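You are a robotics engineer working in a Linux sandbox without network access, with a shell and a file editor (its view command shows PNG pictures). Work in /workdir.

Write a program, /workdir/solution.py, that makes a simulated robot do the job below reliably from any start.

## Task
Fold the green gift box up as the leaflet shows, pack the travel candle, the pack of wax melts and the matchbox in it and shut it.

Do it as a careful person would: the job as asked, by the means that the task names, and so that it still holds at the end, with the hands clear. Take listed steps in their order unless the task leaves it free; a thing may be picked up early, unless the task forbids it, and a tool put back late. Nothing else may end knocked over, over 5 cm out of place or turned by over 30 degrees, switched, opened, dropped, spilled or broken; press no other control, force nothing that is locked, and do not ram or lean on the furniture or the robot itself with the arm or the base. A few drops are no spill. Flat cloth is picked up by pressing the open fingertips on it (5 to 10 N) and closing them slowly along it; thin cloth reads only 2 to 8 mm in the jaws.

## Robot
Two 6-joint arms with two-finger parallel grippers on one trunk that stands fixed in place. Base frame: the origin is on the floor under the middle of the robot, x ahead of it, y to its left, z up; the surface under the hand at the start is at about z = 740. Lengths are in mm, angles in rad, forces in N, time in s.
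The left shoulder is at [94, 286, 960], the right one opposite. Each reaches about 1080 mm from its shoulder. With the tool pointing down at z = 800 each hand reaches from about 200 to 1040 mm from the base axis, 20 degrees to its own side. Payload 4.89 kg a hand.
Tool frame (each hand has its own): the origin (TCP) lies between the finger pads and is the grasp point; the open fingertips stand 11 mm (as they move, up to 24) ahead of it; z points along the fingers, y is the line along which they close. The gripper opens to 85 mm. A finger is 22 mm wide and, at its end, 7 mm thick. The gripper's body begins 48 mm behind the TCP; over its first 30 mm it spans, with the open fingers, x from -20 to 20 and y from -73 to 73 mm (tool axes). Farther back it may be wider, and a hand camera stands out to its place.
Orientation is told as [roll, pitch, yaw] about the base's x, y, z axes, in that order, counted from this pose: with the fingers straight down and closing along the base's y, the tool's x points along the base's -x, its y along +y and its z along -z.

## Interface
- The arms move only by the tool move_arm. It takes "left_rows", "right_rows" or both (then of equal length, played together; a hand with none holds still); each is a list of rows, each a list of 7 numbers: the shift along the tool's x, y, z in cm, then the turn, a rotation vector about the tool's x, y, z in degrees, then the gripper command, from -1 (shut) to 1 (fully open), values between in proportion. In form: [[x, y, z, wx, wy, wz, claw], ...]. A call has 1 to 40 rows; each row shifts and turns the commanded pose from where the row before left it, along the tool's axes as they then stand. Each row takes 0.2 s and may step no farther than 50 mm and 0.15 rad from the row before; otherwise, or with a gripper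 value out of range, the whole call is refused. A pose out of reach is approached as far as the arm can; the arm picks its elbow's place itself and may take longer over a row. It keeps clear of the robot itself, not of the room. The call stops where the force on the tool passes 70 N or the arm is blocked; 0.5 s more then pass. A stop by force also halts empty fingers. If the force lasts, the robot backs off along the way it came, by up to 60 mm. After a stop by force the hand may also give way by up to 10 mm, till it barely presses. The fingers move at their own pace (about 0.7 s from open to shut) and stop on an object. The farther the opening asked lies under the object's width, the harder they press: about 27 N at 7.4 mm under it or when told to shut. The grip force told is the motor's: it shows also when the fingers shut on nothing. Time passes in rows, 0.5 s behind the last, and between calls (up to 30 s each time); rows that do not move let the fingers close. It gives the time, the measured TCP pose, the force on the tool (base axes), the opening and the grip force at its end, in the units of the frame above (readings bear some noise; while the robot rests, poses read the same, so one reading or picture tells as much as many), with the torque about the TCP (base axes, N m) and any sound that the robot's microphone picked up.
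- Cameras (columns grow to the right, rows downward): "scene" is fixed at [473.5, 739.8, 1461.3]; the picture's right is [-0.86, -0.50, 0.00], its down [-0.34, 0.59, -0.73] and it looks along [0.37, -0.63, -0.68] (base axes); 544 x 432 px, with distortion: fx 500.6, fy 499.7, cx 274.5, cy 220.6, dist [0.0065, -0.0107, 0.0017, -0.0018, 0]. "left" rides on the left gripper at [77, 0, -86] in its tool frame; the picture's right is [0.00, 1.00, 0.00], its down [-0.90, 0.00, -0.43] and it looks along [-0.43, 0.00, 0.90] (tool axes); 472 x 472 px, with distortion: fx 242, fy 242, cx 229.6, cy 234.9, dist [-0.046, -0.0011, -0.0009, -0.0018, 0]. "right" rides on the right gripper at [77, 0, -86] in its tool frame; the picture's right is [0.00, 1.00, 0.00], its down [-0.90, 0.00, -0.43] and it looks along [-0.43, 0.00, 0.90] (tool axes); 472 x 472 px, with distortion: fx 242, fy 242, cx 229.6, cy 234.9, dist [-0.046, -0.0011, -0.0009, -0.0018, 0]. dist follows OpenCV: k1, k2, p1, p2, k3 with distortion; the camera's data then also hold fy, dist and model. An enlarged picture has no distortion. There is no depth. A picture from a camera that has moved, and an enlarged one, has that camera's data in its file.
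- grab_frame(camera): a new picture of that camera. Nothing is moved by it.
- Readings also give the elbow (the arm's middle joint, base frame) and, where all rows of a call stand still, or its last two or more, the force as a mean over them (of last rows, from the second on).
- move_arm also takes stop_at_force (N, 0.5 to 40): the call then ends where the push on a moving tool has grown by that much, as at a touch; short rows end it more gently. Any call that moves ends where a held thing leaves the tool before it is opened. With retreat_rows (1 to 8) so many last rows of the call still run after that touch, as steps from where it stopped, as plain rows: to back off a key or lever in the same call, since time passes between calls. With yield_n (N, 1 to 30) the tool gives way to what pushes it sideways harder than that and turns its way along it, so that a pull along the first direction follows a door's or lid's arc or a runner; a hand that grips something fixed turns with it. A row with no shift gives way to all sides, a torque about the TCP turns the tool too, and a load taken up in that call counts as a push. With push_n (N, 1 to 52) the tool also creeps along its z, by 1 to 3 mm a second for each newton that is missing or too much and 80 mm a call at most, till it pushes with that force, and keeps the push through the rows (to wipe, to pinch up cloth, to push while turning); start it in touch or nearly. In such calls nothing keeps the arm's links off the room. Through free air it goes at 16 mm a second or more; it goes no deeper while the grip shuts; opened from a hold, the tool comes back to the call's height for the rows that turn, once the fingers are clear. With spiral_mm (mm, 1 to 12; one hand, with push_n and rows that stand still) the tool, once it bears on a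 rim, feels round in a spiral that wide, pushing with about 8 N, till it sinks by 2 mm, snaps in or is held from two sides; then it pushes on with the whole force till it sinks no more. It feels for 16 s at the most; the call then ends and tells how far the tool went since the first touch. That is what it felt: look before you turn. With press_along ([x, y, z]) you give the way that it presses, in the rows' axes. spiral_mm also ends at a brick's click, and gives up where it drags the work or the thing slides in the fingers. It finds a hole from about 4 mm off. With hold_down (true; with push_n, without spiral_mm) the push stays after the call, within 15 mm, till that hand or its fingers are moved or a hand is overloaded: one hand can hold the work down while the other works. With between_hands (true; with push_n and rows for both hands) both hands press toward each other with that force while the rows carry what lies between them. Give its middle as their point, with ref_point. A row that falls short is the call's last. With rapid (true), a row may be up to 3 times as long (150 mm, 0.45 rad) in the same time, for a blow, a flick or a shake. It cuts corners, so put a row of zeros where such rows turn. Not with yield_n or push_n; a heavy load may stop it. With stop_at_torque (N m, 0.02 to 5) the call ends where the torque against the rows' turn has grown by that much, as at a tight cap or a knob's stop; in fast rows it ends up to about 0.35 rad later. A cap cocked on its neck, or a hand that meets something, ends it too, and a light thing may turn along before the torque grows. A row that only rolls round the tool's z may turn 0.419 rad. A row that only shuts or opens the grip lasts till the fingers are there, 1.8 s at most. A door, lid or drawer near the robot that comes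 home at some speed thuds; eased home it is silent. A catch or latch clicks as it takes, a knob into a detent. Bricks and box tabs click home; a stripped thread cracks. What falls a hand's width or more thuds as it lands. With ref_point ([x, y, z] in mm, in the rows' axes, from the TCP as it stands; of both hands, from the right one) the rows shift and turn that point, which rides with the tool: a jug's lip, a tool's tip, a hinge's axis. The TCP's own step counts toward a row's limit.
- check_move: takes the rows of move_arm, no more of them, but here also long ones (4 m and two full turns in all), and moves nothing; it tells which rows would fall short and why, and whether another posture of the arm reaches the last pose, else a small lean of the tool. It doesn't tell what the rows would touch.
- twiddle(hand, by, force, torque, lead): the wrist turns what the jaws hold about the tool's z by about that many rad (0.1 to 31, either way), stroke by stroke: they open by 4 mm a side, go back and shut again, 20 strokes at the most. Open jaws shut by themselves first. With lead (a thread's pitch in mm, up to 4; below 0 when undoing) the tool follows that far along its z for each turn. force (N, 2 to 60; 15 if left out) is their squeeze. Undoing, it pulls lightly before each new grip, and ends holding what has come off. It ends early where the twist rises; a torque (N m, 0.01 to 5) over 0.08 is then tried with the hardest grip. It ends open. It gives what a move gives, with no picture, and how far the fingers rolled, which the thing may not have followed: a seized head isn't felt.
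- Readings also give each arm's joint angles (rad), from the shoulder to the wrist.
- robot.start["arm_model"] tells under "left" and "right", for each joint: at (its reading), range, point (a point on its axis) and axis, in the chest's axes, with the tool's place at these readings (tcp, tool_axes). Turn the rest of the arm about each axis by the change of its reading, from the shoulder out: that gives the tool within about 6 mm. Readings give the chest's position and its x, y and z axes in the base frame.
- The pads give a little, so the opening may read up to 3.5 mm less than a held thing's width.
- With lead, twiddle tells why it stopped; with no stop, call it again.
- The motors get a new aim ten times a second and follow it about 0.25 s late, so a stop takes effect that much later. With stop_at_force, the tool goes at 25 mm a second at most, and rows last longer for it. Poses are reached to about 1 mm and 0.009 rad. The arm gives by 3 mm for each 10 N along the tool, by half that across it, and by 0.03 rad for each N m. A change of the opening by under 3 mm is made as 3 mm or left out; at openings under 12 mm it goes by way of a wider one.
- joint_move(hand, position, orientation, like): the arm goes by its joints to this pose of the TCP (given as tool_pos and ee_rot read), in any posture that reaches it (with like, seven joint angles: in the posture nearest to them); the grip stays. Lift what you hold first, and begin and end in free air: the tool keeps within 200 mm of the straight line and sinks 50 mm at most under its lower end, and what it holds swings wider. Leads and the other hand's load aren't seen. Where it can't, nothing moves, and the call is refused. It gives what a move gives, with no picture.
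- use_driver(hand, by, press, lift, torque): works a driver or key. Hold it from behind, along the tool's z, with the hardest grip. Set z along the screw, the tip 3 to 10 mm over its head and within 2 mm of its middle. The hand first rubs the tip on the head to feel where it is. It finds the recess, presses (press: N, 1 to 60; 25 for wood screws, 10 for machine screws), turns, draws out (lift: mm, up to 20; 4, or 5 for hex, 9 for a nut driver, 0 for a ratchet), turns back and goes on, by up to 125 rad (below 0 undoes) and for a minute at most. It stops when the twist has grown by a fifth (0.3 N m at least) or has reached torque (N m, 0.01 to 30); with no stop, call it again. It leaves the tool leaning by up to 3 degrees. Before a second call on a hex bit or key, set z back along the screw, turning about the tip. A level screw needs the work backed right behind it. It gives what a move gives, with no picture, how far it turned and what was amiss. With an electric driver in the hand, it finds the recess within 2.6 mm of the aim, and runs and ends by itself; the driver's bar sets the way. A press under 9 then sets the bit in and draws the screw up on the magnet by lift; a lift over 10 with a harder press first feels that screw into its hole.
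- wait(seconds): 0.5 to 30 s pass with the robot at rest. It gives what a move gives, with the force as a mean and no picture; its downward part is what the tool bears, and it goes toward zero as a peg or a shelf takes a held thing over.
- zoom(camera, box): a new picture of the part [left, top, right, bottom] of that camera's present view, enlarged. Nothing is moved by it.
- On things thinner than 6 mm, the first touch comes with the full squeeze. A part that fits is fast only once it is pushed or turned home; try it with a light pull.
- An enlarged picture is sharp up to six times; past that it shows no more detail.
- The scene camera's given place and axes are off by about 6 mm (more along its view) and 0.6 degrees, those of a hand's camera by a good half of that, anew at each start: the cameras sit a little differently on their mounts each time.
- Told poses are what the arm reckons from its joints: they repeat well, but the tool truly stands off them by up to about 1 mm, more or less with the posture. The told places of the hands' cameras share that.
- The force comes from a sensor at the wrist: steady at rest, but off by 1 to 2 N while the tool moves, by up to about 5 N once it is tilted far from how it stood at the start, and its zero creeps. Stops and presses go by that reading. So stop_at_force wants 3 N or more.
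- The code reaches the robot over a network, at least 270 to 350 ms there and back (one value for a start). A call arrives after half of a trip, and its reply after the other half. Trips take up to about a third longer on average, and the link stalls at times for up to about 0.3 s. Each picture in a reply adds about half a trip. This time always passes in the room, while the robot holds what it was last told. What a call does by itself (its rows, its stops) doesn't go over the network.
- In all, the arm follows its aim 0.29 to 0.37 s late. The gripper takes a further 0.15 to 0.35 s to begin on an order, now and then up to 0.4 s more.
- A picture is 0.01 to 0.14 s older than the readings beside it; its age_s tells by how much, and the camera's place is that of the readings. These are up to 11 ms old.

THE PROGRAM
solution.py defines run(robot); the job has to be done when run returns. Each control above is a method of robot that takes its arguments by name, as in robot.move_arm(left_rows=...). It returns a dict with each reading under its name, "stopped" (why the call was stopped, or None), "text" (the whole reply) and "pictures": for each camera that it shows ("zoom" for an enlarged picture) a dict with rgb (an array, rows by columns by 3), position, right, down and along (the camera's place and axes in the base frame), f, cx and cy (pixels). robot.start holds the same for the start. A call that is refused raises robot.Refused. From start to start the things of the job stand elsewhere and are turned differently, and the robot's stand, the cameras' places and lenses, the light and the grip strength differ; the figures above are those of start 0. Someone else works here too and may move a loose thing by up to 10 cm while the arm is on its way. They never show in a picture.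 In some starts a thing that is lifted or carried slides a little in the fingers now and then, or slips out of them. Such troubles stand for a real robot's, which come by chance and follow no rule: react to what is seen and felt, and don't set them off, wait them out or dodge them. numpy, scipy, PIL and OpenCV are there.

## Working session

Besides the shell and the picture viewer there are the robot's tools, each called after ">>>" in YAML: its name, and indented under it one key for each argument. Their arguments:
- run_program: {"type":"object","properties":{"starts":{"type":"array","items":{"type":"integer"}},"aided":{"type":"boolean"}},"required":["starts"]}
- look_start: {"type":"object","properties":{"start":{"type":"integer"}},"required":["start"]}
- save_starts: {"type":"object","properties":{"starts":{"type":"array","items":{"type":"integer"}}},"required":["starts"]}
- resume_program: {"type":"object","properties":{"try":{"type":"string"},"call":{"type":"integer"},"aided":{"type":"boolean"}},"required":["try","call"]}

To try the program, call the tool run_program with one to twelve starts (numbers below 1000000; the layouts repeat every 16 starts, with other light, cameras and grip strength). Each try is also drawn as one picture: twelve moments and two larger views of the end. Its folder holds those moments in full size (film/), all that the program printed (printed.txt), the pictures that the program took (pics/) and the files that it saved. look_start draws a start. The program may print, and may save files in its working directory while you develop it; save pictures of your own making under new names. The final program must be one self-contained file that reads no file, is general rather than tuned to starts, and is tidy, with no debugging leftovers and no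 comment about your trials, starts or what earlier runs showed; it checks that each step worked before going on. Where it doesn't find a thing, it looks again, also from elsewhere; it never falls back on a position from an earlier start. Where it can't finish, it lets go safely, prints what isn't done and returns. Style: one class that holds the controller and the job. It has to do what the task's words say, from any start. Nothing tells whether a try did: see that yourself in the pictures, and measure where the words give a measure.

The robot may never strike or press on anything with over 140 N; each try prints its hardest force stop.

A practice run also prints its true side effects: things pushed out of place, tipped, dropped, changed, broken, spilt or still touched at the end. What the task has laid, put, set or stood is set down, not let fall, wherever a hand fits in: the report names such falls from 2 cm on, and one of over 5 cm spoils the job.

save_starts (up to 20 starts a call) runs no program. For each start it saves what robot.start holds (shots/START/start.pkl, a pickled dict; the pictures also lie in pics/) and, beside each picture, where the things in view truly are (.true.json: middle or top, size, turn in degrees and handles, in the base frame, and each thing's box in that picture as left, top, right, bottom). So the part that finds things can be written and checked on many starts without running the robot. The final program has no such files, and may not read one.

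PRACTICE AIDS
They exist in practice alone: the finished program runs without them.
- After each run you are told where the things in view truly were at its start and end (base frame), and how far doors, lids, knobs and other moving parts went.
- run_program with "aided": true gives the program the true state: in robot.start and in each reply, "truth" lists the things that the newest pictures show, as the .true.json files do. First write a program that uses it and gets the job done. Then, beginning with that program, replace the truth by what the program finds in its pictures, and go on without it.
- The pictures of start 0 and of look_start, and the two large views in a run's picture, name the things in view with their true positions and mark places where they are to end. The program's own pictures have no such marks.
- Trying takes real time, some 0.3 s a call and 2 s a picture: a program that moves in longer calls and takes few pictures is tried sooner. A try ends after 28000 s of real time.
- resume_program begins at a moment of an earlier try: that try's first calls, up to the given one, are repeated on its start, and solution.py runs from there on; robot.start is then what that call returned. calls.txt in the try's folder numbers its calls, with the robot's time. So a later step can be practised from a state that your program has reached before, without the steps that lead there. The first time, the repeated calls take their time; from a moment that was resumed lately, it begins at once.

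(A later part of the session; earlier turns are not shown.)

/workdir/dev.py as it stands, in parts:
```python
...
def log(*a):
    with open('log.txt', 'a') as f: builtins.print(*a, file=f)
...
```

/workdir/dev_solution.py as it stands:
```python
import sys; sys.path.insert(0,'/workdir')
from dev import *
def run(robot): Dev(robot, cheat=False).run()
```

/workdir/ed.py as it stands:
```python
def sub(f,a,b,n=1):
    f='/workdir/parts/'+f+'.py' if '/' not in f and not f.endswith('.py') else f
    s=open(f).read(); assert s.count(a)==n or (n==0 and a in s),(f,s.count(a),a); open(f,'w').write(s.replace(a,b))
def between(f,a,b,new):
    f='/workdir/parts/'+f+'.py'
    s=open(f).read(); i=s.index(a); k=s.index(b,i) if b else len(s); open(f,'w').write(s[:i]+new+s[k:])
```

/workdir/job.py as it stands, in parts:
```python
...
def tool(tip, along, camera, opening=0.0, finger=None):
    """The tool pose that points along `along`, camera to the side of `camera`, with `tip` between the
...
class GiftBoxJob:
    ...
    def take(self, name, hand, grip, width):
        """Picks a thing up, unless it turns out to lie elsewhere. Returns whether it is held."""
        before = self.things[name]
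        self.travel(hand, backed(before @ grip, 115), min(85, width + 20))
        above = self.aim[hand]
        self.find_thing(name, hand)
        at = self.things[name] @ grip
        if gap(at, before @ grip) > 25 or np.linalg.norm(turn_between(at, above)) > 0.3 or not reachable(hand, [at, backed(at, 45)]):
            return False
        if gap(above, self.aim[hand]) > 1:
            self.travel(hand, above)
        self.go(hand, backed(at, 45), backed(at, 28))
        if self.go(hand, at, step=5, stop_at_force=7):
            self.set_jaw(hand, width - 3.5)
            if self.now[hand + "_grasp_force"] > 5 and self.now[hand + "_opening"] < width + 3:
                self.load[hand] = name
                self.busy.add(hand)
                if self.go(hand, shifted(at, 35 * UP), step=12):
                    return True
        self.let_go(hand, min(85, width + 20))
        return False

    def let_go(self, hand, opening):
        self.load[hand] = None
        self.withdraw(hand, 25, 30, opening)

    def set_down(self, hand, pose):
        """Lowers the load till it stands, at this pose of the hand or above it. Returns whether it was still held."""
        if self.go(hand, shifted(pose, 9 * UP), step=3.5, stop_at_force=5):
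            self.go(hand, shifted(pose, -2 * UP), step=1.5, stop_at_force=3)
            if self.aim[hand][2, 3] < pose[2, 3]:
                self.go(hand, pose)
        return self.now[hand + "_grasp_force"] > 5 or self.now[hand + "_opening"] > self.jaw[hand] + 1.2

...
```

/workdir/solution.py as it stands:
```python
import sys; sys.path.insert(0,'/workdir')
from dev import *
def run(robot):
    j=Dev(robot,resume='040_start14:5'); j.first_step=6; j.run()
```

```bash
cd /workdir; python3 - <<'E'
from ed import *
sub('f_things','''return self.now[hand + "_grasp_force"] > 5 or self.now[hand + "_opening"] > self.jaw[hand] + 1.2''','''return self.carries(hand)''')
sub('f_things','''if self.now[hand + "_grasp_force"] > 5 and self.now''','''if self.carries(hand) and self.now''')
sub('f_things','''    def let_go(''','''    def carries(self, hand):
        return self.now[hand + "_grasp_force"] > 3 or self.now[hand + "_opening"] > self.jaw[hand] + 2

    def let_go(''')
E
./build; cp dev_solution.py solution.py
cat > sm <<'E'
#!/bin/bash
# summary of the runs with this number
for d in /workdir/runs/$1_start*; do echo "--- $(basename $d): $(cat $d/printed.txt | tail -2 | cut -c1-150 | tr '\n' ' ')"; grep -h "^table\|FAIL\|off by\|click\|left the tool.*box@" $d/log.txt | cut -c1-${2:-150} | grep -v "press<press_rim" | head -${3:-8}; grep -h "===" $d/log.txt | awk '{for(i=1;i<=NF;i++) if($i=="call") printf "%s:%s ", $2, $(i+1)}'; echo; done
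E
chmod +x sm
```

```text
(no output)
```

>>> run_program:
  starts: [100,102,103,105,106,107,108,111]
  aided: true

```text
start 100: the program ran to its end; ended at 931 s after 318 calls; force stops 0; side effects: none; picture: runs/043_start100/film.png
truly, at the start (base frame, mm): green gift box middle [759.0, 210.0, 741.0], turned -83.0 degrees; travel candle middle [677.0, 501.0, 753.0], turned 105.0 degrees; green gift box inside top [763.0, 210.0, 742.0], turned -83.0 degrees; pack of wax melts middle [948.0, -70.0, 749.0], turned 45.0 degrees; matchbox middle [711.0, -110.0, 748.0], turned 26.0 degrees; green gift box left front ear middle [664.0, 311.0, 741.0], turned to -0.0 degrees (shut 90.0, open 0.0); green gift box right front ear middle [691.0, 89.0, 741.0], turned to -0.0 degrees (shut 90.0, open 0.0); green gift box right inner wall middle [781.0, 26.0, 741.0], turned to 0.0 degrees (shut 90.0, open 0.0); green gift box right wall top middle [778.0, 58.0, 741.0], turned to 0.0 degrees (shut 90.0, open 0.0); green gift box left inner wall middle [736.0, 393.0, 741.0], turned to 0.0 degrees (shut 90.0, open 0.0); green gift box front wall middle [676.0, 200.0, 741.0], turned to 0.0 degrees (shut 90.0, open 0.0); green gift box left wall top middle [740.0, 362.0, 741.0], turned to 0.0 degrees (shut 90.0, open 0.0); green gift box right outer wall middle [774.0, 90.0, 741.0], turned to -0.0 degrees (shut 90.0, open 0.0); green gift box left outer wall middle [744.0, 330.0, 741.0], turned to -0.0 degrees (shut 90.0, open 0.0)
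truly, at the end (base frame, mm): green gift box middle [692.0, 208.0, 741.0], turned -90.0 degrees; travel candle middle [709.0, 163.0, 755.0], turned 77.0 degrees; green gift box inside top [696.0, 208.0, 742.0], turned -90.0 degrees; matchbox middle [678.0, 212.0, 750.0], turned -1.0 degrees; green gift box right wall top middle [692.0, 119.0, 801.0], turned to 89.5 degrees (shut 90.0, open 0.0); green gift box right lid wing middle [692.0, 126.0, 777.0], turned to 91.7 degrees (shut 90.0, open 0.0); green gift box right outer wall middle [692.0, 117.0, 771.0], turned to 89.6 degrees (shut 90.0, open 0.0); green gift box right inner wall middle [692.0, 121.0, 772.0], turned to 90.8 degrees (shut 90.0, open 0.0); green gift box right front ear middle [662.0, 119.0, 770.0], turned to 89.7 degrees (shut 90.0, open 0.0); green gift box lid middle [692.0, 208.0, 799.0], turned to 91.1 degrees (shut 90.0, open 0.0); green gift box left wall top middle [692.0, 296.0, 801.0], turned to 88.7 degrees (shut 90.0, open 0.0); green gift box tuck flap middle [640.0, 208.0, 770.0], turned to 88.5 degrees (shut 90.0, open 0.0); green gift box front wall middle [638.0, 208.0, 771.0], turned to 89.3 degrees (shut 90.0, open 0.0); green gift box left outer wall middle [692.0, 299.0, 771.0], turned to 89.6 degrees (shut 90.0, open 0.0); green gift box left back ear middle [722.0, 296.0, 769.0], turned to 89.5 degrees (shut 90.0, open 0.0); green gift box left lid wing middle [692.0, 289.0, 777.0], turned to 91.4 degrees (shut 90.0, open 0.0)
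truly, parts that move: green gift box left front ear turns from 90 (shut) to 0 (open) degrees: -0 at the start, -3.7 to 154.9 on the way, 89.5 at the end; green gift box right front ear turns from 90 (shut) to 0 (open) degrees: -0 at the start, -3.7 to 156.4 on the way, 89.7 at the end; green gift box right inner wall turns from 90 (shut) to 0 (open) degrees: 0 at the start, 0 to 96.2 on the way, 90.8 at the end; green gift box right wall top turns from 90 (shut) to 0 (open) degrees: 0 at the start, 0 to 101.4 on the way, 89.5 at the end; green gift box left inner wall turns from 90 (shut) to 0 (open) degrees: 0 at the start, 0 to 103.1 on the way, 91.4 at the end; green gift box front wall turns from 90 (shut) to 0 (open) degrees: 0 at the start, -15.4 to 141 on the way, 89.3 at the end; green gift box left wall top turns from 90 (shut) to 0 (open) degrees: 0 at the start, 0 to 98.6 on the way, 88.7 at the end; green gift box right outer wall turns from 90 (shut) to 0 (open) degrees: -0 at the start, -0.5 to 90.5 on the way, 89.6 at the end
The box is folded, packed and shut.

start 102: the program ran to its end; ended at 928 s after 330 calls; force stops 0; side effects: none; picture: runs/043_start102/film.png
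truly, at the start (base frame, mm): green gift box middle [744.0, 217.0, 741.0], turned -105.0 degrees; travel candle middle [986.0, 442.0, 753.0], turned -69.0 degrees; green gift box inside top [748.0, 216.0, 742.0], turned -105.0 degrees; pack of wax melts middle [1007.0, -22.0, 749.0], turned 54.0 degrees; matchbox middle [962.0, -208.0, 748.0], turned 145.0 degrees; green gift box front wall middle [664.0, 238.0, 741.0], turned to 0.0 degrees (shut 90.0, open 0.0); green gift box left front ear middle [693.0, 346.0, 741.0], turned to -0.0 degrees (shut 90.0, open 0.0); green gift box right front ear middle [637.0, 129.0, 741.0], turned to -0.0 degrees (shut 90.0, open 0.0); green gift box right inner wall middle [698.0, 38.0, 741.0], turned to 0.0 degrees (shut 90.0, open 0.0); green gift box left outer wall middle [775.0, 334.0, 741.0], turned to -0.0 degrees (shut 90.0, open 0.0); green gift box right outer wall middle [714.0, 100.0, 741.0], turned to -0.0 degrees (shut 90.0, open 0.0); green gift box left wall top middle [783.0, 365.0, 741.0], turned to 0.0 degrees (shut 90.0, open 0.0); green gift box right wall top middle [706.0, 69.0, 741.0], turned to 0.0 degrees (shut 90.0, open 0.0); green gift box left inner wall middle [791.0, 396.0, 741.0], turned to 0.0 degrees (shut 90.0, open 0.0); green gift box back wall middle [825.0, 196.0, 741.0], turned to -0.0 degrees (shut 90.0, open 0.0); green gift box left back ear middle [852.0, 305.0, 741.0], turned to 0.0 degrees (shut 90.0, open 0.0)
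truly, at the end (base frame, mm): green gift box middle [744.0, 137.0, 741.0], turned -89.0 degrees; travel candle middle [760.0, 92.0, 755.0], turned -100.0 degrees; green gift box right wall top middle [746.0, 48.0, 801.0], turned to 89.0 degrees (shut 90.0, open 0.0); green gift box right lid wing middle [746.0, 54.0, 777.0], turned to 88.4 degrees (shut 90.0, open 0.0); green gift box right outer wall middle [746.0, 46.0, 771.0], turned to 89.6 degrees (shut 90.0, open 0.0); green gift box right inner wall middle [746.0, 51.0, 772.0], turned to 91.3 degrees (shut 90.0, open 0.0); green gift box right front ear middle [716.0, 48.0, 770.0], turned to 89.9 degrees (shut 90.0, open 0.0); green gift box left wall top middle [742.0, 226.0, 801.0], turned to 88.7 degrees (shut 90.0, open 0.0); green gift box lid middle [744.0, 137.0, 799.0], turned to 91.1 degrees (shut 90.0, open 0.0); green gift box left back ear middle [772.0, 226.0, 769.0], turned to 89.5 degrees (shut 90.0, open 0.0); green gift box left outer wall middle [742.0, 228.0, 771.0], turned to 89.6 degrees (shut 90.0, open 0.0); green gift box left inner wall middle [742.0, 223.0, 772.0], turned to 91.4 degrees (shut 90.0, open 0.0); green gift box left lid wing middle [742.0, 218.0, 777.0], turned to 92.9 degrees (shut 90.0, open 0.0); green gift box tuck flap middle [693.0, 136.0, 770.0], turned to 88.5 degrees (shut 90.0, open 0.0); green gift box front wall middle [691.0, 136.0, 771.0], turned to 89.3 degrees (shut 90.0, open 0.0); green gift box back wall middle [797.0, 138.0, 771.0], turned to 91.1 degrees (shut 90.0, open 0.0)
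truly, parts that move: green gift box front wall turns from 90 (shut) to 0 (open) degrees: 0 at the start, -16.2 to 141.7 on the way, 89.3 at the end; green gift box left front ear turns from 90 (shut) to 0 (open) degrees: -0 at the start, -4.6 to 155.4 on the way, 89.5 at the end; green gift box right front ear turns from 90 (shut) to 0 (open) degrees: -0 at the start, -4.6 to 155.1 on the way, 89.9 at the end; green gift box right inner wall turns from 90 (shut) to 0 (open) degrees: 0 at the start, 0 to 106.2 on the way, 91.3 at the end; green gift box left outer wall turns from 90 (shut) to 0 (open) degrees: -0 at the start, -0.5 to 90.5 on the way, 89.6 at the end; green gift box right outer wall turns from 90 (shut) to 0 (open) degrees: -0 at the start, -0.2 to 90.4 on the way, 89.6 at the end; green gift box left wall top turns from 90 (shut) to 0 (open) degrees: 0 at the start, 0 to 102.4 on the way, 88.7 at the end; green gift box right wall top turns from 90 (shut) to 0 (open) degrees: 0 at the start, 0 to 100.5 on the way, 89 at the end
The box is folded, packed and shut.

start 103: the program ran to its end; ended at 930 s after 324 calls; force stops 0; side effects: none; picture: runs/043_start103/film.png
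truly, at the start (base frame, mm): green gift box middle [780.0, 54.0, 741.0], turned -71.0 degrees; travel candle middle [743.0, 371.0, 753.0], turned 78.0 degrees; green gift box inside top [784.0, 56.0, 742.0], turned -71.0 degrees; pack of wax melts middle [989.0, -210.0, 749.0], turned -33.0 degrees; matchbox middle [722.0, -204.0, 748.0], turned -7.0 degrees; green gift box left inner wall middle [721.0, 230.0, 741.0], turned to 0.0 degrees (shut 90.0, open 0.0); green gift box left wall top middle [731.0, 200.0, 741.0], turned to 0.0 degrees (shut 90.0, open 0.0); green gift box left front ear middle [667.0, 135.0, 741.0], turned to -0.0 degrees (shut 90.0, open 0.0); green gift box right front ear middle [738.0, -78.0, 741.0], turned to -0.0 degrees (shut 90.0, open 0.0); green gift box left outer wall middle [741.0, 169.0, 741.0], turned to -0.0 degrees (shut 90.0, open 0.0); green gift box right inner wall middle [839.0, -121.0, 741.0], turned to 0.0 degrees (shut 90.0, open 0.0); green gift box right wall top middle [828.0, -91.0, 741.0], turned to 0.0 degrees (shut 90.0, open 0.0); green gift box right outer wall middle [818.0, -60.0, 741.0], turned to -0.0 degrees (shut 90.0, open 0.0); green gift box left back ear middle [822.0, 186.0, 741.0], turned to 0.0 degrees (shut 90.0, open 0.0); green gift box front wall middle [701.0, 28.0, 741.0], turned to 0.0 degrees (shut 90.0, open 0.0); green gift box right back ear middle [893.0, -26.0, 741.0], turned to 0.0 degrees (shut 90.0, open 0.0)
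truly, at the end (base frame, mm): green gift box middle [691.0, 36.0, 741.0], turned -90.0 degrees; travel candle middle [706.0, -8.0, 755.0], turned -50.0 degrees; green gift box inside top [695.0, 36.0, 742.0], turned -90.0 degrees; pack of wax melts middle [696.0, 88.0, 751.0], turned 1.0 degrees; green gift box right wall top middle [691.0, -52.0, 801.0], turned to 89.3 degrees (shut 90.0, open 0.0); green gift box right lid wing middle [691.0, -46.0, 777.0], turned to 91.3 degrees (shut 90.0, open 0.0); green gift box right outer wall middle [691.0, -55.0, 771.0], turned to 89.6 degrees (shut 90.0, open 0.0); green gift box right inner wall middle [691.0, -50.0, 772.0], turned to 90.9 degrees (shut 90.0, open 0.0); green gift box right front ear middle [661.0, -52.0, 770.0], turned to 89.7 degrees (shut 90.0, open 0.0); green gift box right back ear middle [721.0, -52.0, 769.0], turned to 89.8 degrees (shut 90.0, open 0.0); green gift box lid middle [691.0, 36.0, 799.0], turned to 91.0 degrees (shut 90.0, open 0.0); green gift box left wall top middle [691.0, 125.0, 801.0], turned to 88.6 degrees (shut 90.0, open 0.0); green gift box tuck flap middle [639.0, 36.0, 770.0], turned to 88.6 degrees (shut 90.0, open 0.0); green gift box front wall middle [637.0, 36.0, 771.0], turned to 89.3 degrees (shut 90.0, open 0.0); green gift box left outer wall middle [691.0, 127.0, 771.0], turned to 89.6 degrees (shut 90.0, open 0.0); green gift box left back ear middle [721.0, 125.0, 769.0], turned to 89.5 degrees (shut 90.0, open 0.0)
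truly, parts that move: green gift box left inner wall turns from 90 (shut) to 0 (open) degrees: 0 at the start, 0 to 98.7 on the way, 91.4 at the end; green gift box left wall top turns from 90 (shut) to 0 (open) degrees: 0 at the start, 0 to 92.4 on the way, 88.6 at the end; green gift box left front ear turns from 90 (shut) to 0 (open) degrees: -0 at the start, -3.5 to 154.6 on the way, 89.5 at the end; green gift box right front ear turns from 90 (shut) to 0 (open) degrees: -0 at the start, -3.5 to 156.2 on the way, 89.7 at the end; green gift box left outer wall turns from 90 (shut) to 0 (open) degrees: -0 at the start, -0.9 to 90.8 on the way, 89.6 at the end; green gift box right inner wall turns from 90 (shut) to 0 (open) degrees: 0 at the start, 0 to 101.8 on the way, 90.9 at the end; green gift box right wall top turns from 90 (shut) to 0 (open) degrees: 0 at the start, 0 to 99.6 on the way, 89.3 at the end; green gift box right outer wall turns from 90 (shut) to 0 (open) degrees: -0 at the start, -0.4 to 90.5 on the way, 89.6 at the end
The box is folded, packed and shut.

start 105: the program ran to its end; ended at 975 s after 347 calls; force stops 0; side effects: none; picture: runs/043_start105/film.png
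truly, at the start (base frame, mm): green gift box middle [833.0, 138.0, 741.0], turned 55.0 degrees; travel candle middle [919.0, 521.0, 753.0], turned 122.0 degrees; green gift box inside top [830.0, 140.0, 742.0], turned 55.0 degrees; pack of wax melts middle [837.0, -109.0, 749.0], turned 22.0 degrees; matchbox middle [932.0, -132.0, 748.0], turned 69.0 degrees; green gift box tuck flap middle [632.0, 278.0, 741.0], turned to -0.0 degrees (shut 90.0, open 0.0); green gift box left inner wall middle [727.0, -14.0, 741.0], turned to 0.0 degrees (shut 90.0, open 0.0); green gift box lid middle [697.0, 233.0, 741.0], turned to -0.0 degrees (shut 90.0, open 0.0); green gift box right lid wing middle [756.0, 320.0, 741.0], turned to 0.0 degrees (shut 90.0, open 0.0); green gift box left wall top middle [745.0, 12.0, 741.0], turned to 0.0 degrees (shut 90.0, open 0.0); green gift box left back ear middle [702.0, 93.0, 741.0], turned to 0.0 degrees (shut 90.0, open 0.0); green gift box left outer wall middle [764.0, 39.0, 741.0], turned to -0.0 degrees (shut 90.0, open 0.0); green gift box left lid wing middle [636.0, 148.0, 741.0], turned to 0.0 degrees (shut 90.0, open 0.0); green gift box back wall middle [764.0, 186.0, 741.0], turned to -0.0 degrees (shut 90.0, open 0.0); green gift box right back ear middle [830.0, 277.0, 741.0], turned to 0.0 degrees (shut 90.0, open 0.0); green gift box left front ear middle [836.0, -1.0, 741.0], turned to -0.0 degrees (shut 90.0, open 0.0)
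truly, at the end (base frame, mm): green gift box middle [746.0, 136.0, 741.0], turned -89.0 degrees; travel candle middle [762.0, 91.0, 755.0], turned 91.0 degrees; green gift box inside top [750.0, 136.0, 742.0], turned -89.0 degrees; pack of wax melts middle [751.0, 190.0, 751.0], turned 0.0 degrees; matchbox middle [733.0, 140.0, 750.0], turned -179.0 degrees; green gift box right wall top middle [748.0, 47.0, 801.0], turned to 88.7 degrees (shut 90.0, open 0.0); green gift box right lid wing middle [747.0, 54.0, 777.0], turned to 92.5 degrees (shut 90.0, open 0.0); green gift box right outer wall middle [748.0, 45.0, 771.0], turned to 89.6 degrees (shut 90.0, open 0.0); green gift box right inner wall middle [748.0, 49.0, 772.0], turned to 91.6 degrees (shut 90.0, open 0.0); green gift box right front ear middle [718.0, 47.0, 770.0], turned to 89.7 degrees (shut 90.0, open 0.0); green gift box right back ear middle [777.0, 48.0, 769.0], turned to 89.9 degrees (shut 90.0, open 0.0); green gift box left wall top middle [745.0, 225.0, 801.0], turned to 89.1 degrees (shut 90.0, open 0.0); green gift box lid middle [746.0, 136.0, 799.0], turned to 91.1 degrees (shut 90.0, open 0.0); green gift box left back ear middle [774.0, 225.0, 769.0], turned to 89.5 degrees (shut 90.0, open 0.0); green gift box left outer wall middle [745.0, 227.0, 771.0], turned to 89.6 degrees (shut 90.0, open 0.0); green gift box left inner wall middle [745.0, 222.0, 772.0], turned to 90.9 degrees (shut 90.0, open 0.0)
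truly, parts that move: green gift box tuck flap turns from 90 (shut) to 0 (open) degrees: -0 at the start, -1.1 to 125.3 on the way, 88.5 at the end; green gift box left inner wall turns from 90 (shut) to 0 (open) degrees: 0 at the start, 0 to 104.5 on the way, 90.9 at the end; green gift box lid turns from 90 (shut) to 0 (open) degrees: -0 at the start, -16.4 to 91.2 on the way, 91.1 at the end; green gift box right lid wing turns from 90 (shut) to 0 (open) degrees: 0 at the start, 0 to 156.4 on the way, 92.5 at the end; green gift box left wall top turns from 90 (shut) to 0 (open) degrees: 0 at the start, 0 to 102.2 on the way, 89.1 at the end; green gift box left back ear turns from 90 (shut) to 0 (open) degrees: 0 at the start, -0.1 to 162.2 on the way, 89.5 at the end; green gift box left outer wall turns from 90 (shut) to 0 (open) degrees: -0 at the start, -0.4 to 90.5 on the way, 89.6 at the end; green gift box left lid wing turns from 90 (shut) to 0 (open) degrees: 0 at the start, -0.6 to 156.7 on the way, 92.9 at the end
The box is folded, packed and shut.

start 106: the program ran to its end; ended at 542 s after 196 calls; force stops 0; side effects: none; picture: runs/043_start106/film.png
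truly, at the start (base frame, mm): green gift box middle [728.0, 94.0, 741.0], turned -67.0 degrees; travel candle middle [904.0, 563.0, 753.0], turned 62.0 degrees; green gift box inside top [732.0, 96.0, 742.0], turned -67.0 degrees; pack of wax melts middle [756.0, -161.0, 749.0], turned 41.0 degrees; matchbox middle [641.0, -277.0, 748.0], turned 120.0 degrees; green gift box left inner wall middle [656.0, 265.0, 741.0], turned to 0.0 degrees (shut 90.0, open 0.0); green gift box right front ear middle [697.0, -41.0, 741.0], turned to -0.0 degrees (shut 90.0, open 0.0); green gift box left wall top middle [669.0, 236.0, 741.0], turned to 0.0 degrees (shut 90.0, open 0.0); green gift box right inner wall middle [800.0, -76.0, 741.0], turned to 0.0 degrees (shut 90.0, open 0.0); green gift box right wall top middle [788.0, -47.0, 741.0], turned to 0.0 degrees (shut 90.0, open 0.0); green gift box left outer wall middle [681.0, 206.0, 741.0], turned to -0.0 degrees (shut 90.0, open 0.0); green gift box right outer wall middle [776.0, -17.0, 741.0], turned to -0.0 degrees (shut 90.0, open 0.0); green gift box left front ear middle [609.0, 166.0, 741.0], turned to -0.0 degrees (shut 90.0, open 0.0); green gift box front wall middle [652.0, 62.0, 741.0], turned to 0.0 degrees (shut 90.0, open 0.0); green gift box left back ear middle [760.0, 229.0, 741.0], turned to 0.0 degrees (shut 90.0, open 0.0); green gift box right back ear middle [847.0, 23.0, 741.0], turned to 0.0 degrees (shut 90.0, open 0.0)
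truly, at the end (base frame, mm): green gift box middle [694.0, 93.0, 741.0], turned -90.0 degrees; travel candle middle [904.0, 563.0, 753.0], turned 62.0 degrees; green gift box inside top [698.0, 93.0, 742.0], turned -90.0 degrees; pack of wax melts middle [807.0, -253.0, 749.0], turned 40.0 degrees; green gift box left front ear middle [661.0, 180.0, 772.0], turned to 92.6 degrees (shut 90.0, open 0.0); green gift box left back ear middle [730.0, 182.0, 773.0], turned to 89.6 degrees (shut 90.0, open 0.0); green gift box left lid wing middle [770.0, 199.0, 852.0], turned to 0.3 degrees (shut 90.0, open 0.0); green gift box left outer wall middle [694.0, 214.0, 741.0], turned to 0.3 degrees (shut 90.0, open 0.0); green gift box lid middle [771.0, 94.0, 851.0], turned to -1.2 degrees (shut 90.0, open 0.0); green gift box left wall top middle [694.0, 247.0, 741.0], turned to -0.0 degrees (shut 90.0, open 0.0); green gift box front wall middle [638.0, 93.0, 770.0], turned to 84.0 degrees (shut 90.0, open 0.0); green gift box back wall middle [754.0, 94.0, 771.0], turned to 78.8 degrees (shut 90.0, open 0.0); green gift box left inner wall middle [693.0, 278.0, 741.0], turned to -0.0 degrees (shut 90.0, open 0.0); green gift box tuck flap middle [787.0, 94.0, 928.0], turned to 0.5 degrees (shut 90.0, open 0.0); green gift box right front ear middle [662.0, 6.0, 772.0], turned to 92.6 degrees (shut 90.0, open 0.0); green gift box right back ear middle [731.0, 5.0, 773.0], turned to 89.7 degrees (shut 90.0, open 0.0)
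truly, parts that move: green gift box left inner wall turns from 90 (shut) to 0 (open) degrees: 0 at the start, 0 to 0 on the way, -0 at the end; green gift box right front ear turns from 90 (shut) to 0 (open) degrees: -0 at the start, -3.1 to 155.2 on the way, 92.6 at the end; green gift box left wall top turns from 90 (shut) to 0 (open) degrees: 0 at the start, 0 to 0 on the way, -0 at the end; green gift box right inner wall turns from 90 (shut) to 0 (open) degrees: 0 at the start, 0 to 130.8 on the way, 75 at the end; green gift box right wall top turns from 90 (shut) to 0 (open) degrees: 0 at the start, 0 to 53.8 on the way, 29.1 at the end; green gift box left outer wall turns from 90 (shut) to 0 (open) degrees: -0 at the start, -0.1 to 0.7 on the way, 0.3 at the end; green gift box right outer wall turns from 90 (shut) to 0 (open) degrees: -0 at the start, -0 to 90.5 on the way, 48.4 at the end; green gift box left front ear turns from 90 (shut) to 0 (open) degrees: -0 at the start, -3.1 to 155.2 on the way, 92.6 at the end
Stopped, as the box cannot be made out. Not done: raise the side walls and roll the inner walls in; lock the side walls; pack the things; fold the lid's wings; fold the tuck flap; shut the lid.

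start 107: the program ran to its end; ended at 457 s after 152 calls; force stops 0; side effects: none; picture: runs/043_start107/film.png
truly, at the start (base frame, mm): green gift box middle [748.0, 208.0, 741.0], turned -73.0 degrees; travel candle middle [841.0, 484.0, 753.0], turned 104.0 degrees; green gift box inside top [751.0, 209.0, 742.0], turned -73.0 degrees; pack of wax melts middle [722.0, -182.0, 749.0], turned -71.0 degrees; matchbox middle [910.0, -59.0, 748.0], turned -24.0 degrees; green gift box left front ear middle [636.0, 290.0, 741.0], turned to -0.0 degrees (shut 90.0, open 0.0); green gift box left inner wall middle [692.0, 384.0, 741.0], turned to 0.0 degrees (shut 90.0, open 0.0); green gift box left wall top middle [702.0, 354.0, 741.0], turned to 0.0 degrees (shut 90.0, open 0.0); green gift box left outer wall middle [711.0, 323.0, 741.0], turned to -0.0 degrees (shut 90.0, open 0.0); green gift box left back ear middle [792.0, 339.0, 741.0], turned to 0.0 degrees (shut 90.0, open 0.0); green gift box front wall middle [668.0, 183.0, 741.0], turned to 0.0 degrees (shut 90.0, open 0.0); green gift box back wall middle [827.0, 233.0, 741.0], turned to -0.0 degrees (shut 90.0, open 0.0); green gift box left lid wing middle [875.0, 358.0, 741.0], turned to 0.0 degrees (shut 90.0, open 0.0); green gift box right front ear middle [703.0, 76.0, 741.0], turned to -0.0 degrees (shut 90.0, open 0.0); green gift box lid middle [906.0, 258.0, 741.0], turned to -0.0 degrees (shut 90.0, open 0.0); green gift box right outer wall middle [784.0, 92.0, 741.0], turned to -0.0 degrees (shut 90.0, open 0.0)
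truly, at the end (base frame, mm): green gift box middle [695.0, 205.0, 741.0], turned -100.0 degrees; travel candle middle [884.0, 517.0, 753.0], turned 105.0 degrees; green gift box inside top [699.0, 205.0, 742.0], turned -100.0 degrees; pack of wax melts middle [722.0, -182.0, 749.0], turned -71.0 degrees; matchbox middle [910.0, -59.0, 748.0], turned -24.0 degrees; green gift box right wall top middle [680.0, 118.0, 802.0], turned to 75.6 degrees (shut 90.0, open 0.0); green gift box right lid wing middle [746.0, 90.0, 854.0], turned to -0.7 degrees (shut 90.0, open 0.0); green gift box left lid wing middle [781.0, 297.0, 854.0], turned to 0.3 degrees (shut 90.0, open 0.0); green gift box left front ear middle [678.0, 297.0, 771.0], turned to 92.1 degrees (shut 90.0, open 0.0); green gift box right inner wall middle [681.0, 123.0, 773.0], turned to 99.5 degrees (shut 90.0, open 0.0); green gift box right outer wall middle [680.0, 115.0, 771.0], turned to 89.4 degrees (shut 90.0, open 0.0); green gift box left back ear middle [744.0, 287.0, 772.0], turned to 89.2 degrees (shut 90.0, open 0.0); green gift box right front ear middle [648.0, 123.0, 771.0], turned to 89.4 degrees (shut 90.0, open 0.0); green gift box right back ear middle [714.0, 112.0, 772.0], turned to 89.4 degrees (shut 90.0, open 0.0); green gift box left outer wall middle [716.0, 325.0, 741.0], turned to 0.3 degrees (shut 90.0, open 0.0); green gift box lid middle [763.0, 194.0, 852.0], turned to -0.5 degrees (shut 90.0, open 0.0)
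truly, parts that move: green gift box left front ear turns from 90 (shut) to 0 (open) degrees: -0 at the start, -4 to 154.2 on the way, 92.1 at the end; green gift box left inner wall turns from 90 (shut) to 0 (open) degrees: 0 at the start, 0 to 0 on the way, -0 at the end; green gift box left wall top turns from 90 (shut) to 0 (open) degrees: 0 at the start, 0 to 0 on the way, -0 at the end; green gift box left outer wall turns from 90 (shut) to 0 (open) degrees: -0 at the start, -0 to 0.7 on the way, 0.3 at the end; green gift box left back ear turns from 90 (shut) to 0 (open) degrees: 0 at the start, 0 to 161.4 on the way, 89.2 at the end; green gift box front wall turns from 90 (shut) to 0 (open) degrees: 0 at the start, -17.1 to 141.3 on the way, 84.6 at the end; green gift box back wall turns from 90 (shut) to 0 (open) degrees: -0 at the start, -1 to 135.7 on the way, 82.6 at the end; green gift box left lid wing turns from 90 (shut) to 0 (open) degrees: 0 at the start, 0 to 0.3 on the way, 0.3 at the end
Stopped, as the right inner wall has not rolled over. Not done: raise the side walls and roll the inner walls in; lock the side walls; pack the things; fold the lid's wings; fold the tuck flap; shut the lid.

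start 108: the program ran to its end; ended at 864 s after 296 calls; force stops 0; side effects: none; picture: runs/043_start108/film.png
truly, at the start (base frame, mm): green gift box middle [721.0, 20.0, 741.0], turned -88.0 degrees; travel candle middle [937.0, 387.0, 753.0], turned 25.0 degrees; green gift box inside top [725.0, 21.0, 742.0], turned -88.0 degrees; pack of wax melts middle [914.0, -263.0, 749.0], turned -16.0 degrees; matchbox middle [844.0, -174.0, 748.0], turned 133.0 degrees; green gift box left inner wall middle [715.0, 205.0, 741.0], turned to 0.0 degrees (shut 90.0, open 0.0); green gift box left wall top middle [716.0, 174.0, 741.0], turned to 0.0 degrees (shut 90.0, open 0.0); green gift box left outer wall middle [717.0, 141.0, 741.0], turned to -0.0 degrees (shut 90.0, open 0.0); green gift box left front ear middle [635.0, 130.0, 741.0], turned to -0.0 degrees (shut 90.0, open 0.0); green gift box left back ear middle [799.0, 135.0, 741.0], turned to 0.0 degrees (shut 90.0, open 0.0); green gift box right inner wall middle [727.0, -165.0, 741.0], turned to 0.0 degrees (shut 90.0, open 0.0); green gift box right front ear middle [643.0, -94.0, 741.0], turned to -0.0 degrees (shut 90.0, open 0.0); green gift box right wall top middle [726.0, -133.0, 741.0], turned to 0.0 degrees (shut 90.0, open 0.0); green gift box right outer wall middle [725.0, -100.0, 741.0], turned to -0.0 degrees (shut 90.0, open 0.0); green gift box left lid wing middle [884.0, 131.0, 741.0], turned to 0.0 degrees (shut 90.0, open 0.0); green gift box right back ear middle [806.0, -89.0, 741.0], turned to 0.0 degrees (shut 90.0, open 0.0)
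truly, at the end (base frame, mm): green gift box middle [690.0, 72.0, 741.0], turned -90.0 degrees; travel candle middle [708.0, 27.0, 755.0], turned 27.0 degrees; green gift box inside top [694.0, 72.0, 742.0], turned -90.0 degrees; matchbox middle [678.0, 74.0, 750.0], turned -179.0 degrees; green gift box right wall top middle [690.0, -17.0, 801.0], turned to 88.5 degrees (shut 90.0, open 0.0); green gift box right lid wing middle [690.0, -10.0, 777.0], turned to 90.9 degrees (shut 90.0, open 0.0); green gift box right outer wall middle [690.0, -19.0, 771.0], turned to 89.6 degrees (shut 90.0, open 0.0); green gift box right inner wall middle [690.0, -15.0, 772.0], turned to 91.8 degrees (shut 90.0, open 0.0); green gift box right front ear middle [660.0, -17.0, 770.0], turned to 89.9 degrees (shut 90.0, open 0.0); green gift box right back ear middle [720.0, -17.0, 769.0], turned to 90.0 degrees (shut 90.0, open 0.0); green gift box lid middle [690.0, 72.0, 799.0], turned to 91.0 degrees (shut 90.0, open 0.0); green gift box left wall top middle [689.0, 160.0, 801.0], turned to 89.3 degrees (shut 90.0, open 0.0); green gift box tuck flap middle [638.0, 71.0, 770.0], turned to 88.6 degrees (shut 90.0, open 0.0); green gift box front wall middle [636.0, 71.0, 771.0], turned to 89.3 degrees (shut 90.0, open 0.0); green gift box left back ear middle [719.0, 161.0, 769.0], turned to 89.5 degrees (shut 90.0, open 0.0); green gift box left outer wall middle [689.0, 163.0, 771.0], turned to 89.6 degrees (shut 90.0, open 0.0)
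truly, parts that move: green gift box left inner wall turns from 90 (shut) to 0 (open) degrees: 0 at the start, 0 to 107.7 on the way, 90.8 at the end; green gift box left wall top turns from 90 (shut) to 0 (open) degrees: 0 at the start, 0 to 94.5 on the way, 89.3 at the end; green gift box left outer wall turns from 90 (shut) to 0 (open) degrees: -0 at the start, -0.8 to 90.8 on the way, 89.6 at the end; green gift box left front ear turns from 90 (shut) to 0 (open) degrees: -0 at the start, -3.7 to 156.2 on the way, 89.5 at the end; green gift box left back ear turns from 90 (shut) to 0 (open) degrees: 0 at the start, 0 to 162.7 on the way, 89.5 at the end; green gift box right inner wall turns from 90 (shut) to 0 (open) degrees: 0 at the start, 0 to 105.5 on the way, 91.8 at the end; green gift box right front ear turns from 90 (shut) to 0 (open) degrees: -0 at the start, -3.7 to 155.3 on the way, 89.9 at the end; green gift box right wall top turns from 90 (shut) to 0 (open) degrees: 0 at the start, 0 to 102 on the way, 88.5 at the end
The box is folded, packed and shut.

start 111: the program ran to its end; ended at 517 s after 176 calls; force stops 0; side effects: none; picture: runs/043_start111/film.png
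truly, at the start (base frame, mm): green gift box middle [755.0, 193.0, 741.0], turned -33.0 degrees; travel candle middle [685.0, 551.0, 753.0], turned 175.0 degrees; green gift box inside top [758.0, 196.0, 742.0], turned -33.0 degrees; pack of wax melts middle [877.0, -54.0, 749.0], turned -110.0 degrees; matchbox middle [779.0, -209.0, 748.0], turned -56.0 degrees; green gift box left lid wing middle [757.0, 390.0, 741.0], turned to 0.0 degrees (shut 90.0, open 0.0); green gift box left back ear middle [706.0, 322.0, 741.0], turned to 0.0 degrees (shut 90.0, open 0.0); green gift box left inner wall middle [600.0, 293.0, 741.0], turned to -0.0 degrees (shut 90.0, open 0.0); green gift box left wall top middle [626.0, 276.0, 741.0], turned to -0.0 degrees (shut 90.0, open 0.0); green gift box left outer wall middle [654.0, 258.0, 741.0], turned to -0.0 degrees (shut 90.0, open 0.0); green gift box lid middle [845.0, 332.0, 741.0], turned to -0.0 degrees (shut 90.0, open 0.0); green gift box tuck flap middle [888.0, 399.0, 741.0], turned to -0.0 degrees (shut 90.0, open 0.0); green gift box back wall middle [801.0, 263.0, 741.0], turned to -0.0 degrees (shut 90.0, open 0.0); green gift box left front ear middle [617.0, 184.0, 741.0], turned to -0.0 degrees (shut 90.0, open 0.0); green gift box front wall middle [711.0, 123.0, 741.0], turned to 0.0 degrees (shut 90.0, open 0.0); green gift box right front ear middle [805.0, 64.0, 741.0], turned to -0.0 degrees (shut 90.0, open 0.0)
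truly, at the end (base frame, mm): green gift box middle [698.0, 196.0, 741.0], turned -91.0 degrees; travel candle middle [659.0, 633.0, 753.0], turned 175.0 degrees; green gift box inside top [702.0, 196.0, 742.0], turned -91.0 degrees; pack of wax melts middle [689.0, -266.0, 749.0], turned -111.0 degrees; matchbox middle [779.0, -209.0, 748.0], turned -56.0 degrees; green gift box left inner wall middle [700.0, 296.0, 806.0], turned to 42.0 degrees (shut 90.0, open 0.0); green gift box left wall top middle [700.0, 323.0, 790.0], turned to 58.7 degrees (shut 90.0, open 0.0); green gift box right front ear middle [664.0, 109.0, 771.0], turned to 92.5 degrees (shut 90.0, open 0.0); green gift box right lid wing middle [771.0, 90.0, 853.0], turned to 0.3 degrees (shut 90.0, open 0.0); green gift box right back ear middle [732.0, 107.0, 773.0], turned to 88.6 degrees (shut 90.0, open 0.0); green gift box left lid wing middle [774.0, 300.0, 853.0], turned to -0.5 degrees (shut 90.0, open 0.0); green gift box left front ear middle [667.0, 286.0, 771.0], turned to 88.7 degrees (shut 90.0, open 0.0); green gift box left back ear middle [735.0, 284.0, 773.0], turned to 89.2 degrees (shut 90.0, open 0.0); green gift box left outer wall middle [700.0, 306.0, 765.0], turned to 51.8 degrees (shut 90.0, open 0.0); green gift box right outer wall middle [696.0, 75.0, 741.0], turned to 0.3 degrees (shut 90.0, open 0.0); green gift box lid middle [772.0, 195.0, 852.0], turned to -0.6 degrees (shut 90.0, open 0.0)
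truly, parts that move: green gift box left lid wing turns from 90 (shut) to 0 (open) degrees: 0 at the start, -0.5 to 0.3 on the way, -0.5 at the end; green gift box left back ear turns from 90 (shut) to 0 (open) degrees: 0 at the start, -0.1 to 161.7 on the way, 89.2 at the end; green gift box left inner wall turns from 90 (shut) to 0 (open) degrees: -0 at the start, -0 to 79.4 on the way, 42 at the end; green gift box left wall top turns from 90 (shut) to 0 (open) degrees: -0 at the start, -0 to 100.7 on the way, 58.7 at the end; green gift box left outer wall turns from 90 (shut) to 0 (open) degrees: -0 at the start, -0.4 to 90.7 on the way, 51.8 at the end; green gift box lid turns from 90 (shut) to 0 (open) degrees: -0 at the start, -0.6 to 0.3 on the way, -0.6 at the end; green gift box tuck flap turns from 90 (shut) to 0 (open) degrees: -0 at the start, -0.1 to 0.9 on the way, 0.7 at the end; green gift box back wall turns from 90 (shut) to 0 (open) degrees: -0 at the start, -0 to 138.1 on the way, 86.3 at the end
Stopped, as the left inner wall has not rolled over. Not done: raise the side walls and roll the inner walls in; lock the side walls; pack the things; fold the lid's wings; fold the tuck flap; shut the lid.
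```

```bash
cd /workdir; ./sm 043
```

```text
--- 043_start100: The box is folded, packed and shut. 
table -90.2 d=587 ends [-674.6  508.7] clutter 983 blank (-45,167,7) (-45,26,0) (-15,0,-7) (-45,105,-10) (-45,105,-10) (-45,105,25) (-45,105,0) right 
0:0 1:7 2:62 3:89 4:120 5:185 6:201 7:267 8:291 9:302 
--- 043_start102: The box is folded, packed and shut. 
table -89.8 d=640 ends [-695.4  504. ] clutter 1565 blank (-121,104,-15) (-95,26,-0) (-125,-20,-15) (-125,105,-0) (-35,105,25) (-35,105,-0) (-35,105,-
    right off by [-0.5 -0.6 -7.4] 0.2deg
0:0 1:7 2:41 3:68 4:99 5:161 6:177 7:279 8:303 9:314 
--- 043_start103: The box is folded, packed and shut. 
table -90.0 d=586 ends [-696.5  519.2] clutter 1313 blank (13,197,18) (-6,26,0) (24,0,0) (24,105,0) (24,105,0) (24,105,0) (24,105,0) right left 0
0:0 1:7 2:62 3:88 4:119 5:183 6:199 7:264 8:288 9:299 
--- 043_start105: The box is folded, packed and shut. 
table -89.8 d=643 ends [-458.   746.9] clutter 1485 blank (202,194,145) (202,26,-0) (202,-20,-8) (202,105,-0) (202,105,-0) (202,105,-0) (202,105,-0) l
0:0 1:7 2:79 3:105 4:136 5:199 6:216 7:295 8:319 9:330 
--- 043_start106: Stopped, as the box cannot be made out. Not done: raise the side walls and roll the inner walls in; lock the side walls; pack the things; fold the lid 
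table -90.1 d=589 ends [-540.5  667. ] clutter 1541 blank (116,138,23) (120,26,0) (120,0,0) (120,105,0) (120,105,0) (120,105,5) (120,105,5) right left
FAIL RuntimeError('the box cannot be made out') ['g:62', 'fold_side_walls:1617', 'hold:1409', 'locate_box:1027']
0:0 1:7 2:74 3:99 4:130 
--- 043_start107: Stopped, as the right inner wall has not rolled over. Not done: raise the side walls and roll the inner walls in; lock the side walls; pack the things 
table -89.5 d=593 ends [-629.9  571.9] clutter 1374 blank (-92,158,18) (-90,26,-0) (-60,0,-8) (-90,105,-10) (-90,105,-10) (-90,105,25) (-90,105,-0) ri
FAIL RuntimeError('the right inner wall has not rolled over') ['g:62', 'fold_side_walls:1615', 'roll_inner_wall:1596']
0:0 1:7 2:61 3:87 4:119 
--- 043_start108: The box is folded, packed and shut. 
table -90.2 d=584 ends [-682.4  554.6] clutter 1632 blank (90,132,2) (38,26,0) (98,-0,0) (98,105,0) (38,105,0) (38,105,0) (38,105,0) right left 0
0:0 1:7 2:53 3:78 4:109 5:172 6:188 7:244 8:269 9:280 
--- 043_start111: Stopped, as the left inner wall has not rolled over. Not done: raise the side walls and roll the inner walls in; lock the side walls; pack the things; 
table -89.8 d=594 ends [-836.5  368.5] clutter 1430 blank (-263,166,57) (-117,26,-0) (-267,0,-7) (-267,105,-0) (-267,105,-0) (-267,105,-0) (-267,105,-
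FAIL RuntimeError('the left inner wall has not rolled over') ['g:62', 'fold_side_walls:1615', 'roll_inner_wall:1596']
0:0 1:7 2:87 3:113 4:144 
```

```bash
cd /workdir; for s in 106 107 111; do echo "--- $s"; sed -n '/=== 4/,$p' runs/043_start$s/log.txt | cut -c1-170 | sed 's/<fold_side_walls//'; done
```

```text
--- 106
=== 4 raise the side walls and roll the inner walls in: call 130 t=381
[133] raise_side_wall L Ro=53 box@694,52,817,-90,55
[135] raise_side_wall L Ro=27 box@693,92,741,-90,0
   fit[138] 2v q=0.93 err -1.0,0.1,-0.1 Ro 29/27 B 62/65 LID 2/-1
[140] raise_side_wall R Ro=90
[142] raise_side_wall R Ro=50
[144] set_jaw<withdraw L F=84
   fit[148] 2v q=0.94 err -0.9,2.4,-0.4 B 62/65 LID 4/-1 F 85/84 Ro 51/50
[151] set_jaw<grip_card L o=2.0/13N Lbe=90
[152] fold_side_walls<_run_code L B=92
[153] roll_inner_wall R Ri=55 Ro=90 Rt=34 Rw=-3
[154] roll_inner_wall R Ri=112
[155] roll_inner_wall R Ri=118
[156] roll_inner_wall R Rbe=92 Rfe=90 Ri=126 Rt=30
[157] roll_inner_wall R Ri=131 Rt=35
[158] roll_inner_wall R Rt=48
[159] set_jaw<roll_inner_wall R Ri=125 Rt=54
[160] set_jaw<withdraw R Ri=119 Rt=44
[161] withdraw R Ri=79 Ro=61 Rt=30
[162] travel<grip_card R Ri=75 Ro=52
[163] grip_card<hold R STOP in row 7 (right hand): the force on the tool changed b Ri=82 Ro=49 Rt=36
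[165] withdraw<grip_card R Ri=75 Rt=29
   fit[168] 2v q=0.62 err 1.0,6.5,0.8 LID 4/-2
   fit[171] 2v q=0.68 err 29.4,-0.3,0.5 LID 2/-2
[173] grip_card<hold R STOP in row 6 (right hand): the force on the tool changed b Ri=86 Rt=32
[175] withdraw<grip_card R Ri=75 Rt=29
   fit[178] 2v q=0.48 err 4.4,6.1,1.3 LID 4/-1
   fit[181] 2v q=0.66 err 27.1,-0.3,0.3 LID 2/-1
[183] grip_card<hold R STOP in row 6 (right hand): the force on the tool changed b Ri=86 Rt=32
[184] set_jaw<withdraw R Rfe=93
[185] withdraw<grip_card R Ri=75 Rt=29
   fit[188] 2v q=0.59 err 1.3,5.9,1.0 LID 4/-1
   fit[191] 2v q=0.63 err 27.6,0.6,0.3 LID 2/-1
   fit[194] 2v q=0.52 err 28.2,2.4,0.5 LID 3/-1
FAIL RuntimeError('the box cannot be made out') ['g:62', 'fold_side_walls:1617', 'hold:1409', 'locate_box:1027']
[195] set_jaw<withdraw L B=79
--- 107
=== 4 raise the side walls and roll the inner walls in: call 119 t=361
[122] raise_side_wall L Ro=54 box@689,166,816,-100,55
[124] raise_side_wall L Ro=28 box@696,206,741,-100,0
   fit[127] 2v q=0.99 err -0.8,0.6,0.2 Ro 29/28 B 61/63 LID 3/-0
[129] raise_side_wall R Ro=90
[131] raise_side_wall R Ro=49
[133] set_jaw<withdraw L F=85
   fit[137] 2v q=1.01 err -0.4,-0.8,0.1 B 63/63 LID 1/-0 F 86/85 Ro 51/49
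[140] set_jaw<grip_card L o=1.9/19N Lbe=90
[141] fold_side_walls<_run_code L B=88
[142] roll_inner_wall R Ri=13 Ro=90 Rt=73
[143] roll_inner_wall R Ri=43 Rt=100
[144] roll_inner_wall R Rfe=90 Ri=48
[145] roll_inner_wall R Ri=57
[146] roll_inner_wall R Rbe=89 Ri=68 Rt=97
[147] roll_inner_wall R Ri=86 Rt=84
[148] set_jaw<roll_inner_wall R o=11.9/20N Ri=89
FAIL RuntimeError('the right inner wall has not rolled over') ['g:62', 'fold_side_walls:1615', 'roll_inner_wall:1596']
[149] set_jaw<withdraw L B=83 Ri=93 Rt=80
[151] set_jaw<withdraw R Ri=100 Rt=76
--- 111
=== 4 raise the side walls and roll the inner walls in: call 144 t=423
[146] raise_side_wall R Lo=53 box@677,228,817,-61,55
[148] raise_side_wall R box@696,195,741,-90,0
   fit[151] 2v q=1.01 err -0.3,-0.0,0.5 Lo 28/nan B 67/67 LID -1/-0
[153] raise_side_wall L Lo=90
[155] raise_side_wall L Lo=49
[157] set_jaw<withdraw R F=85
   fit[161] 2v q=1.00 err 0.8,1.2,0.2 B 69/67 LID -2/-1 F 85/85 Lo 49/49
[164] set_jaw<grip_card R o=2.0/13N Rbe=90
[165] fold_side_walls<_run_code R B=86 box@699,196,741,-91,0
[166] roll_inner_wall L Li=12 Lo=91 Lt=74 box@696,194,741,-90,0
[167] roll_inner_wall L Li=44 Lt=98
[168] roll_inner_wall L Lbe=90 Lfe=90 Li=48 Lt=100
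[169] roll_inner_wall L Li=56
[170] roll_inner_wall L Li=64
[171] roll_inner_wall L Li=77 Lt=91
[172] set_jaw<roll_inner_wall L o=14.0/14N Li=79
FAIL RuntimeError('the left inner wall has not rolled over') ['g:62', 'fold_side_walls:1615', 'roll_inner_wall:1596']
[173] set_jaw<withdraw L Li=72
[174] withdraw<stand_clear L Li=42 Lo=52 Lt=59
```

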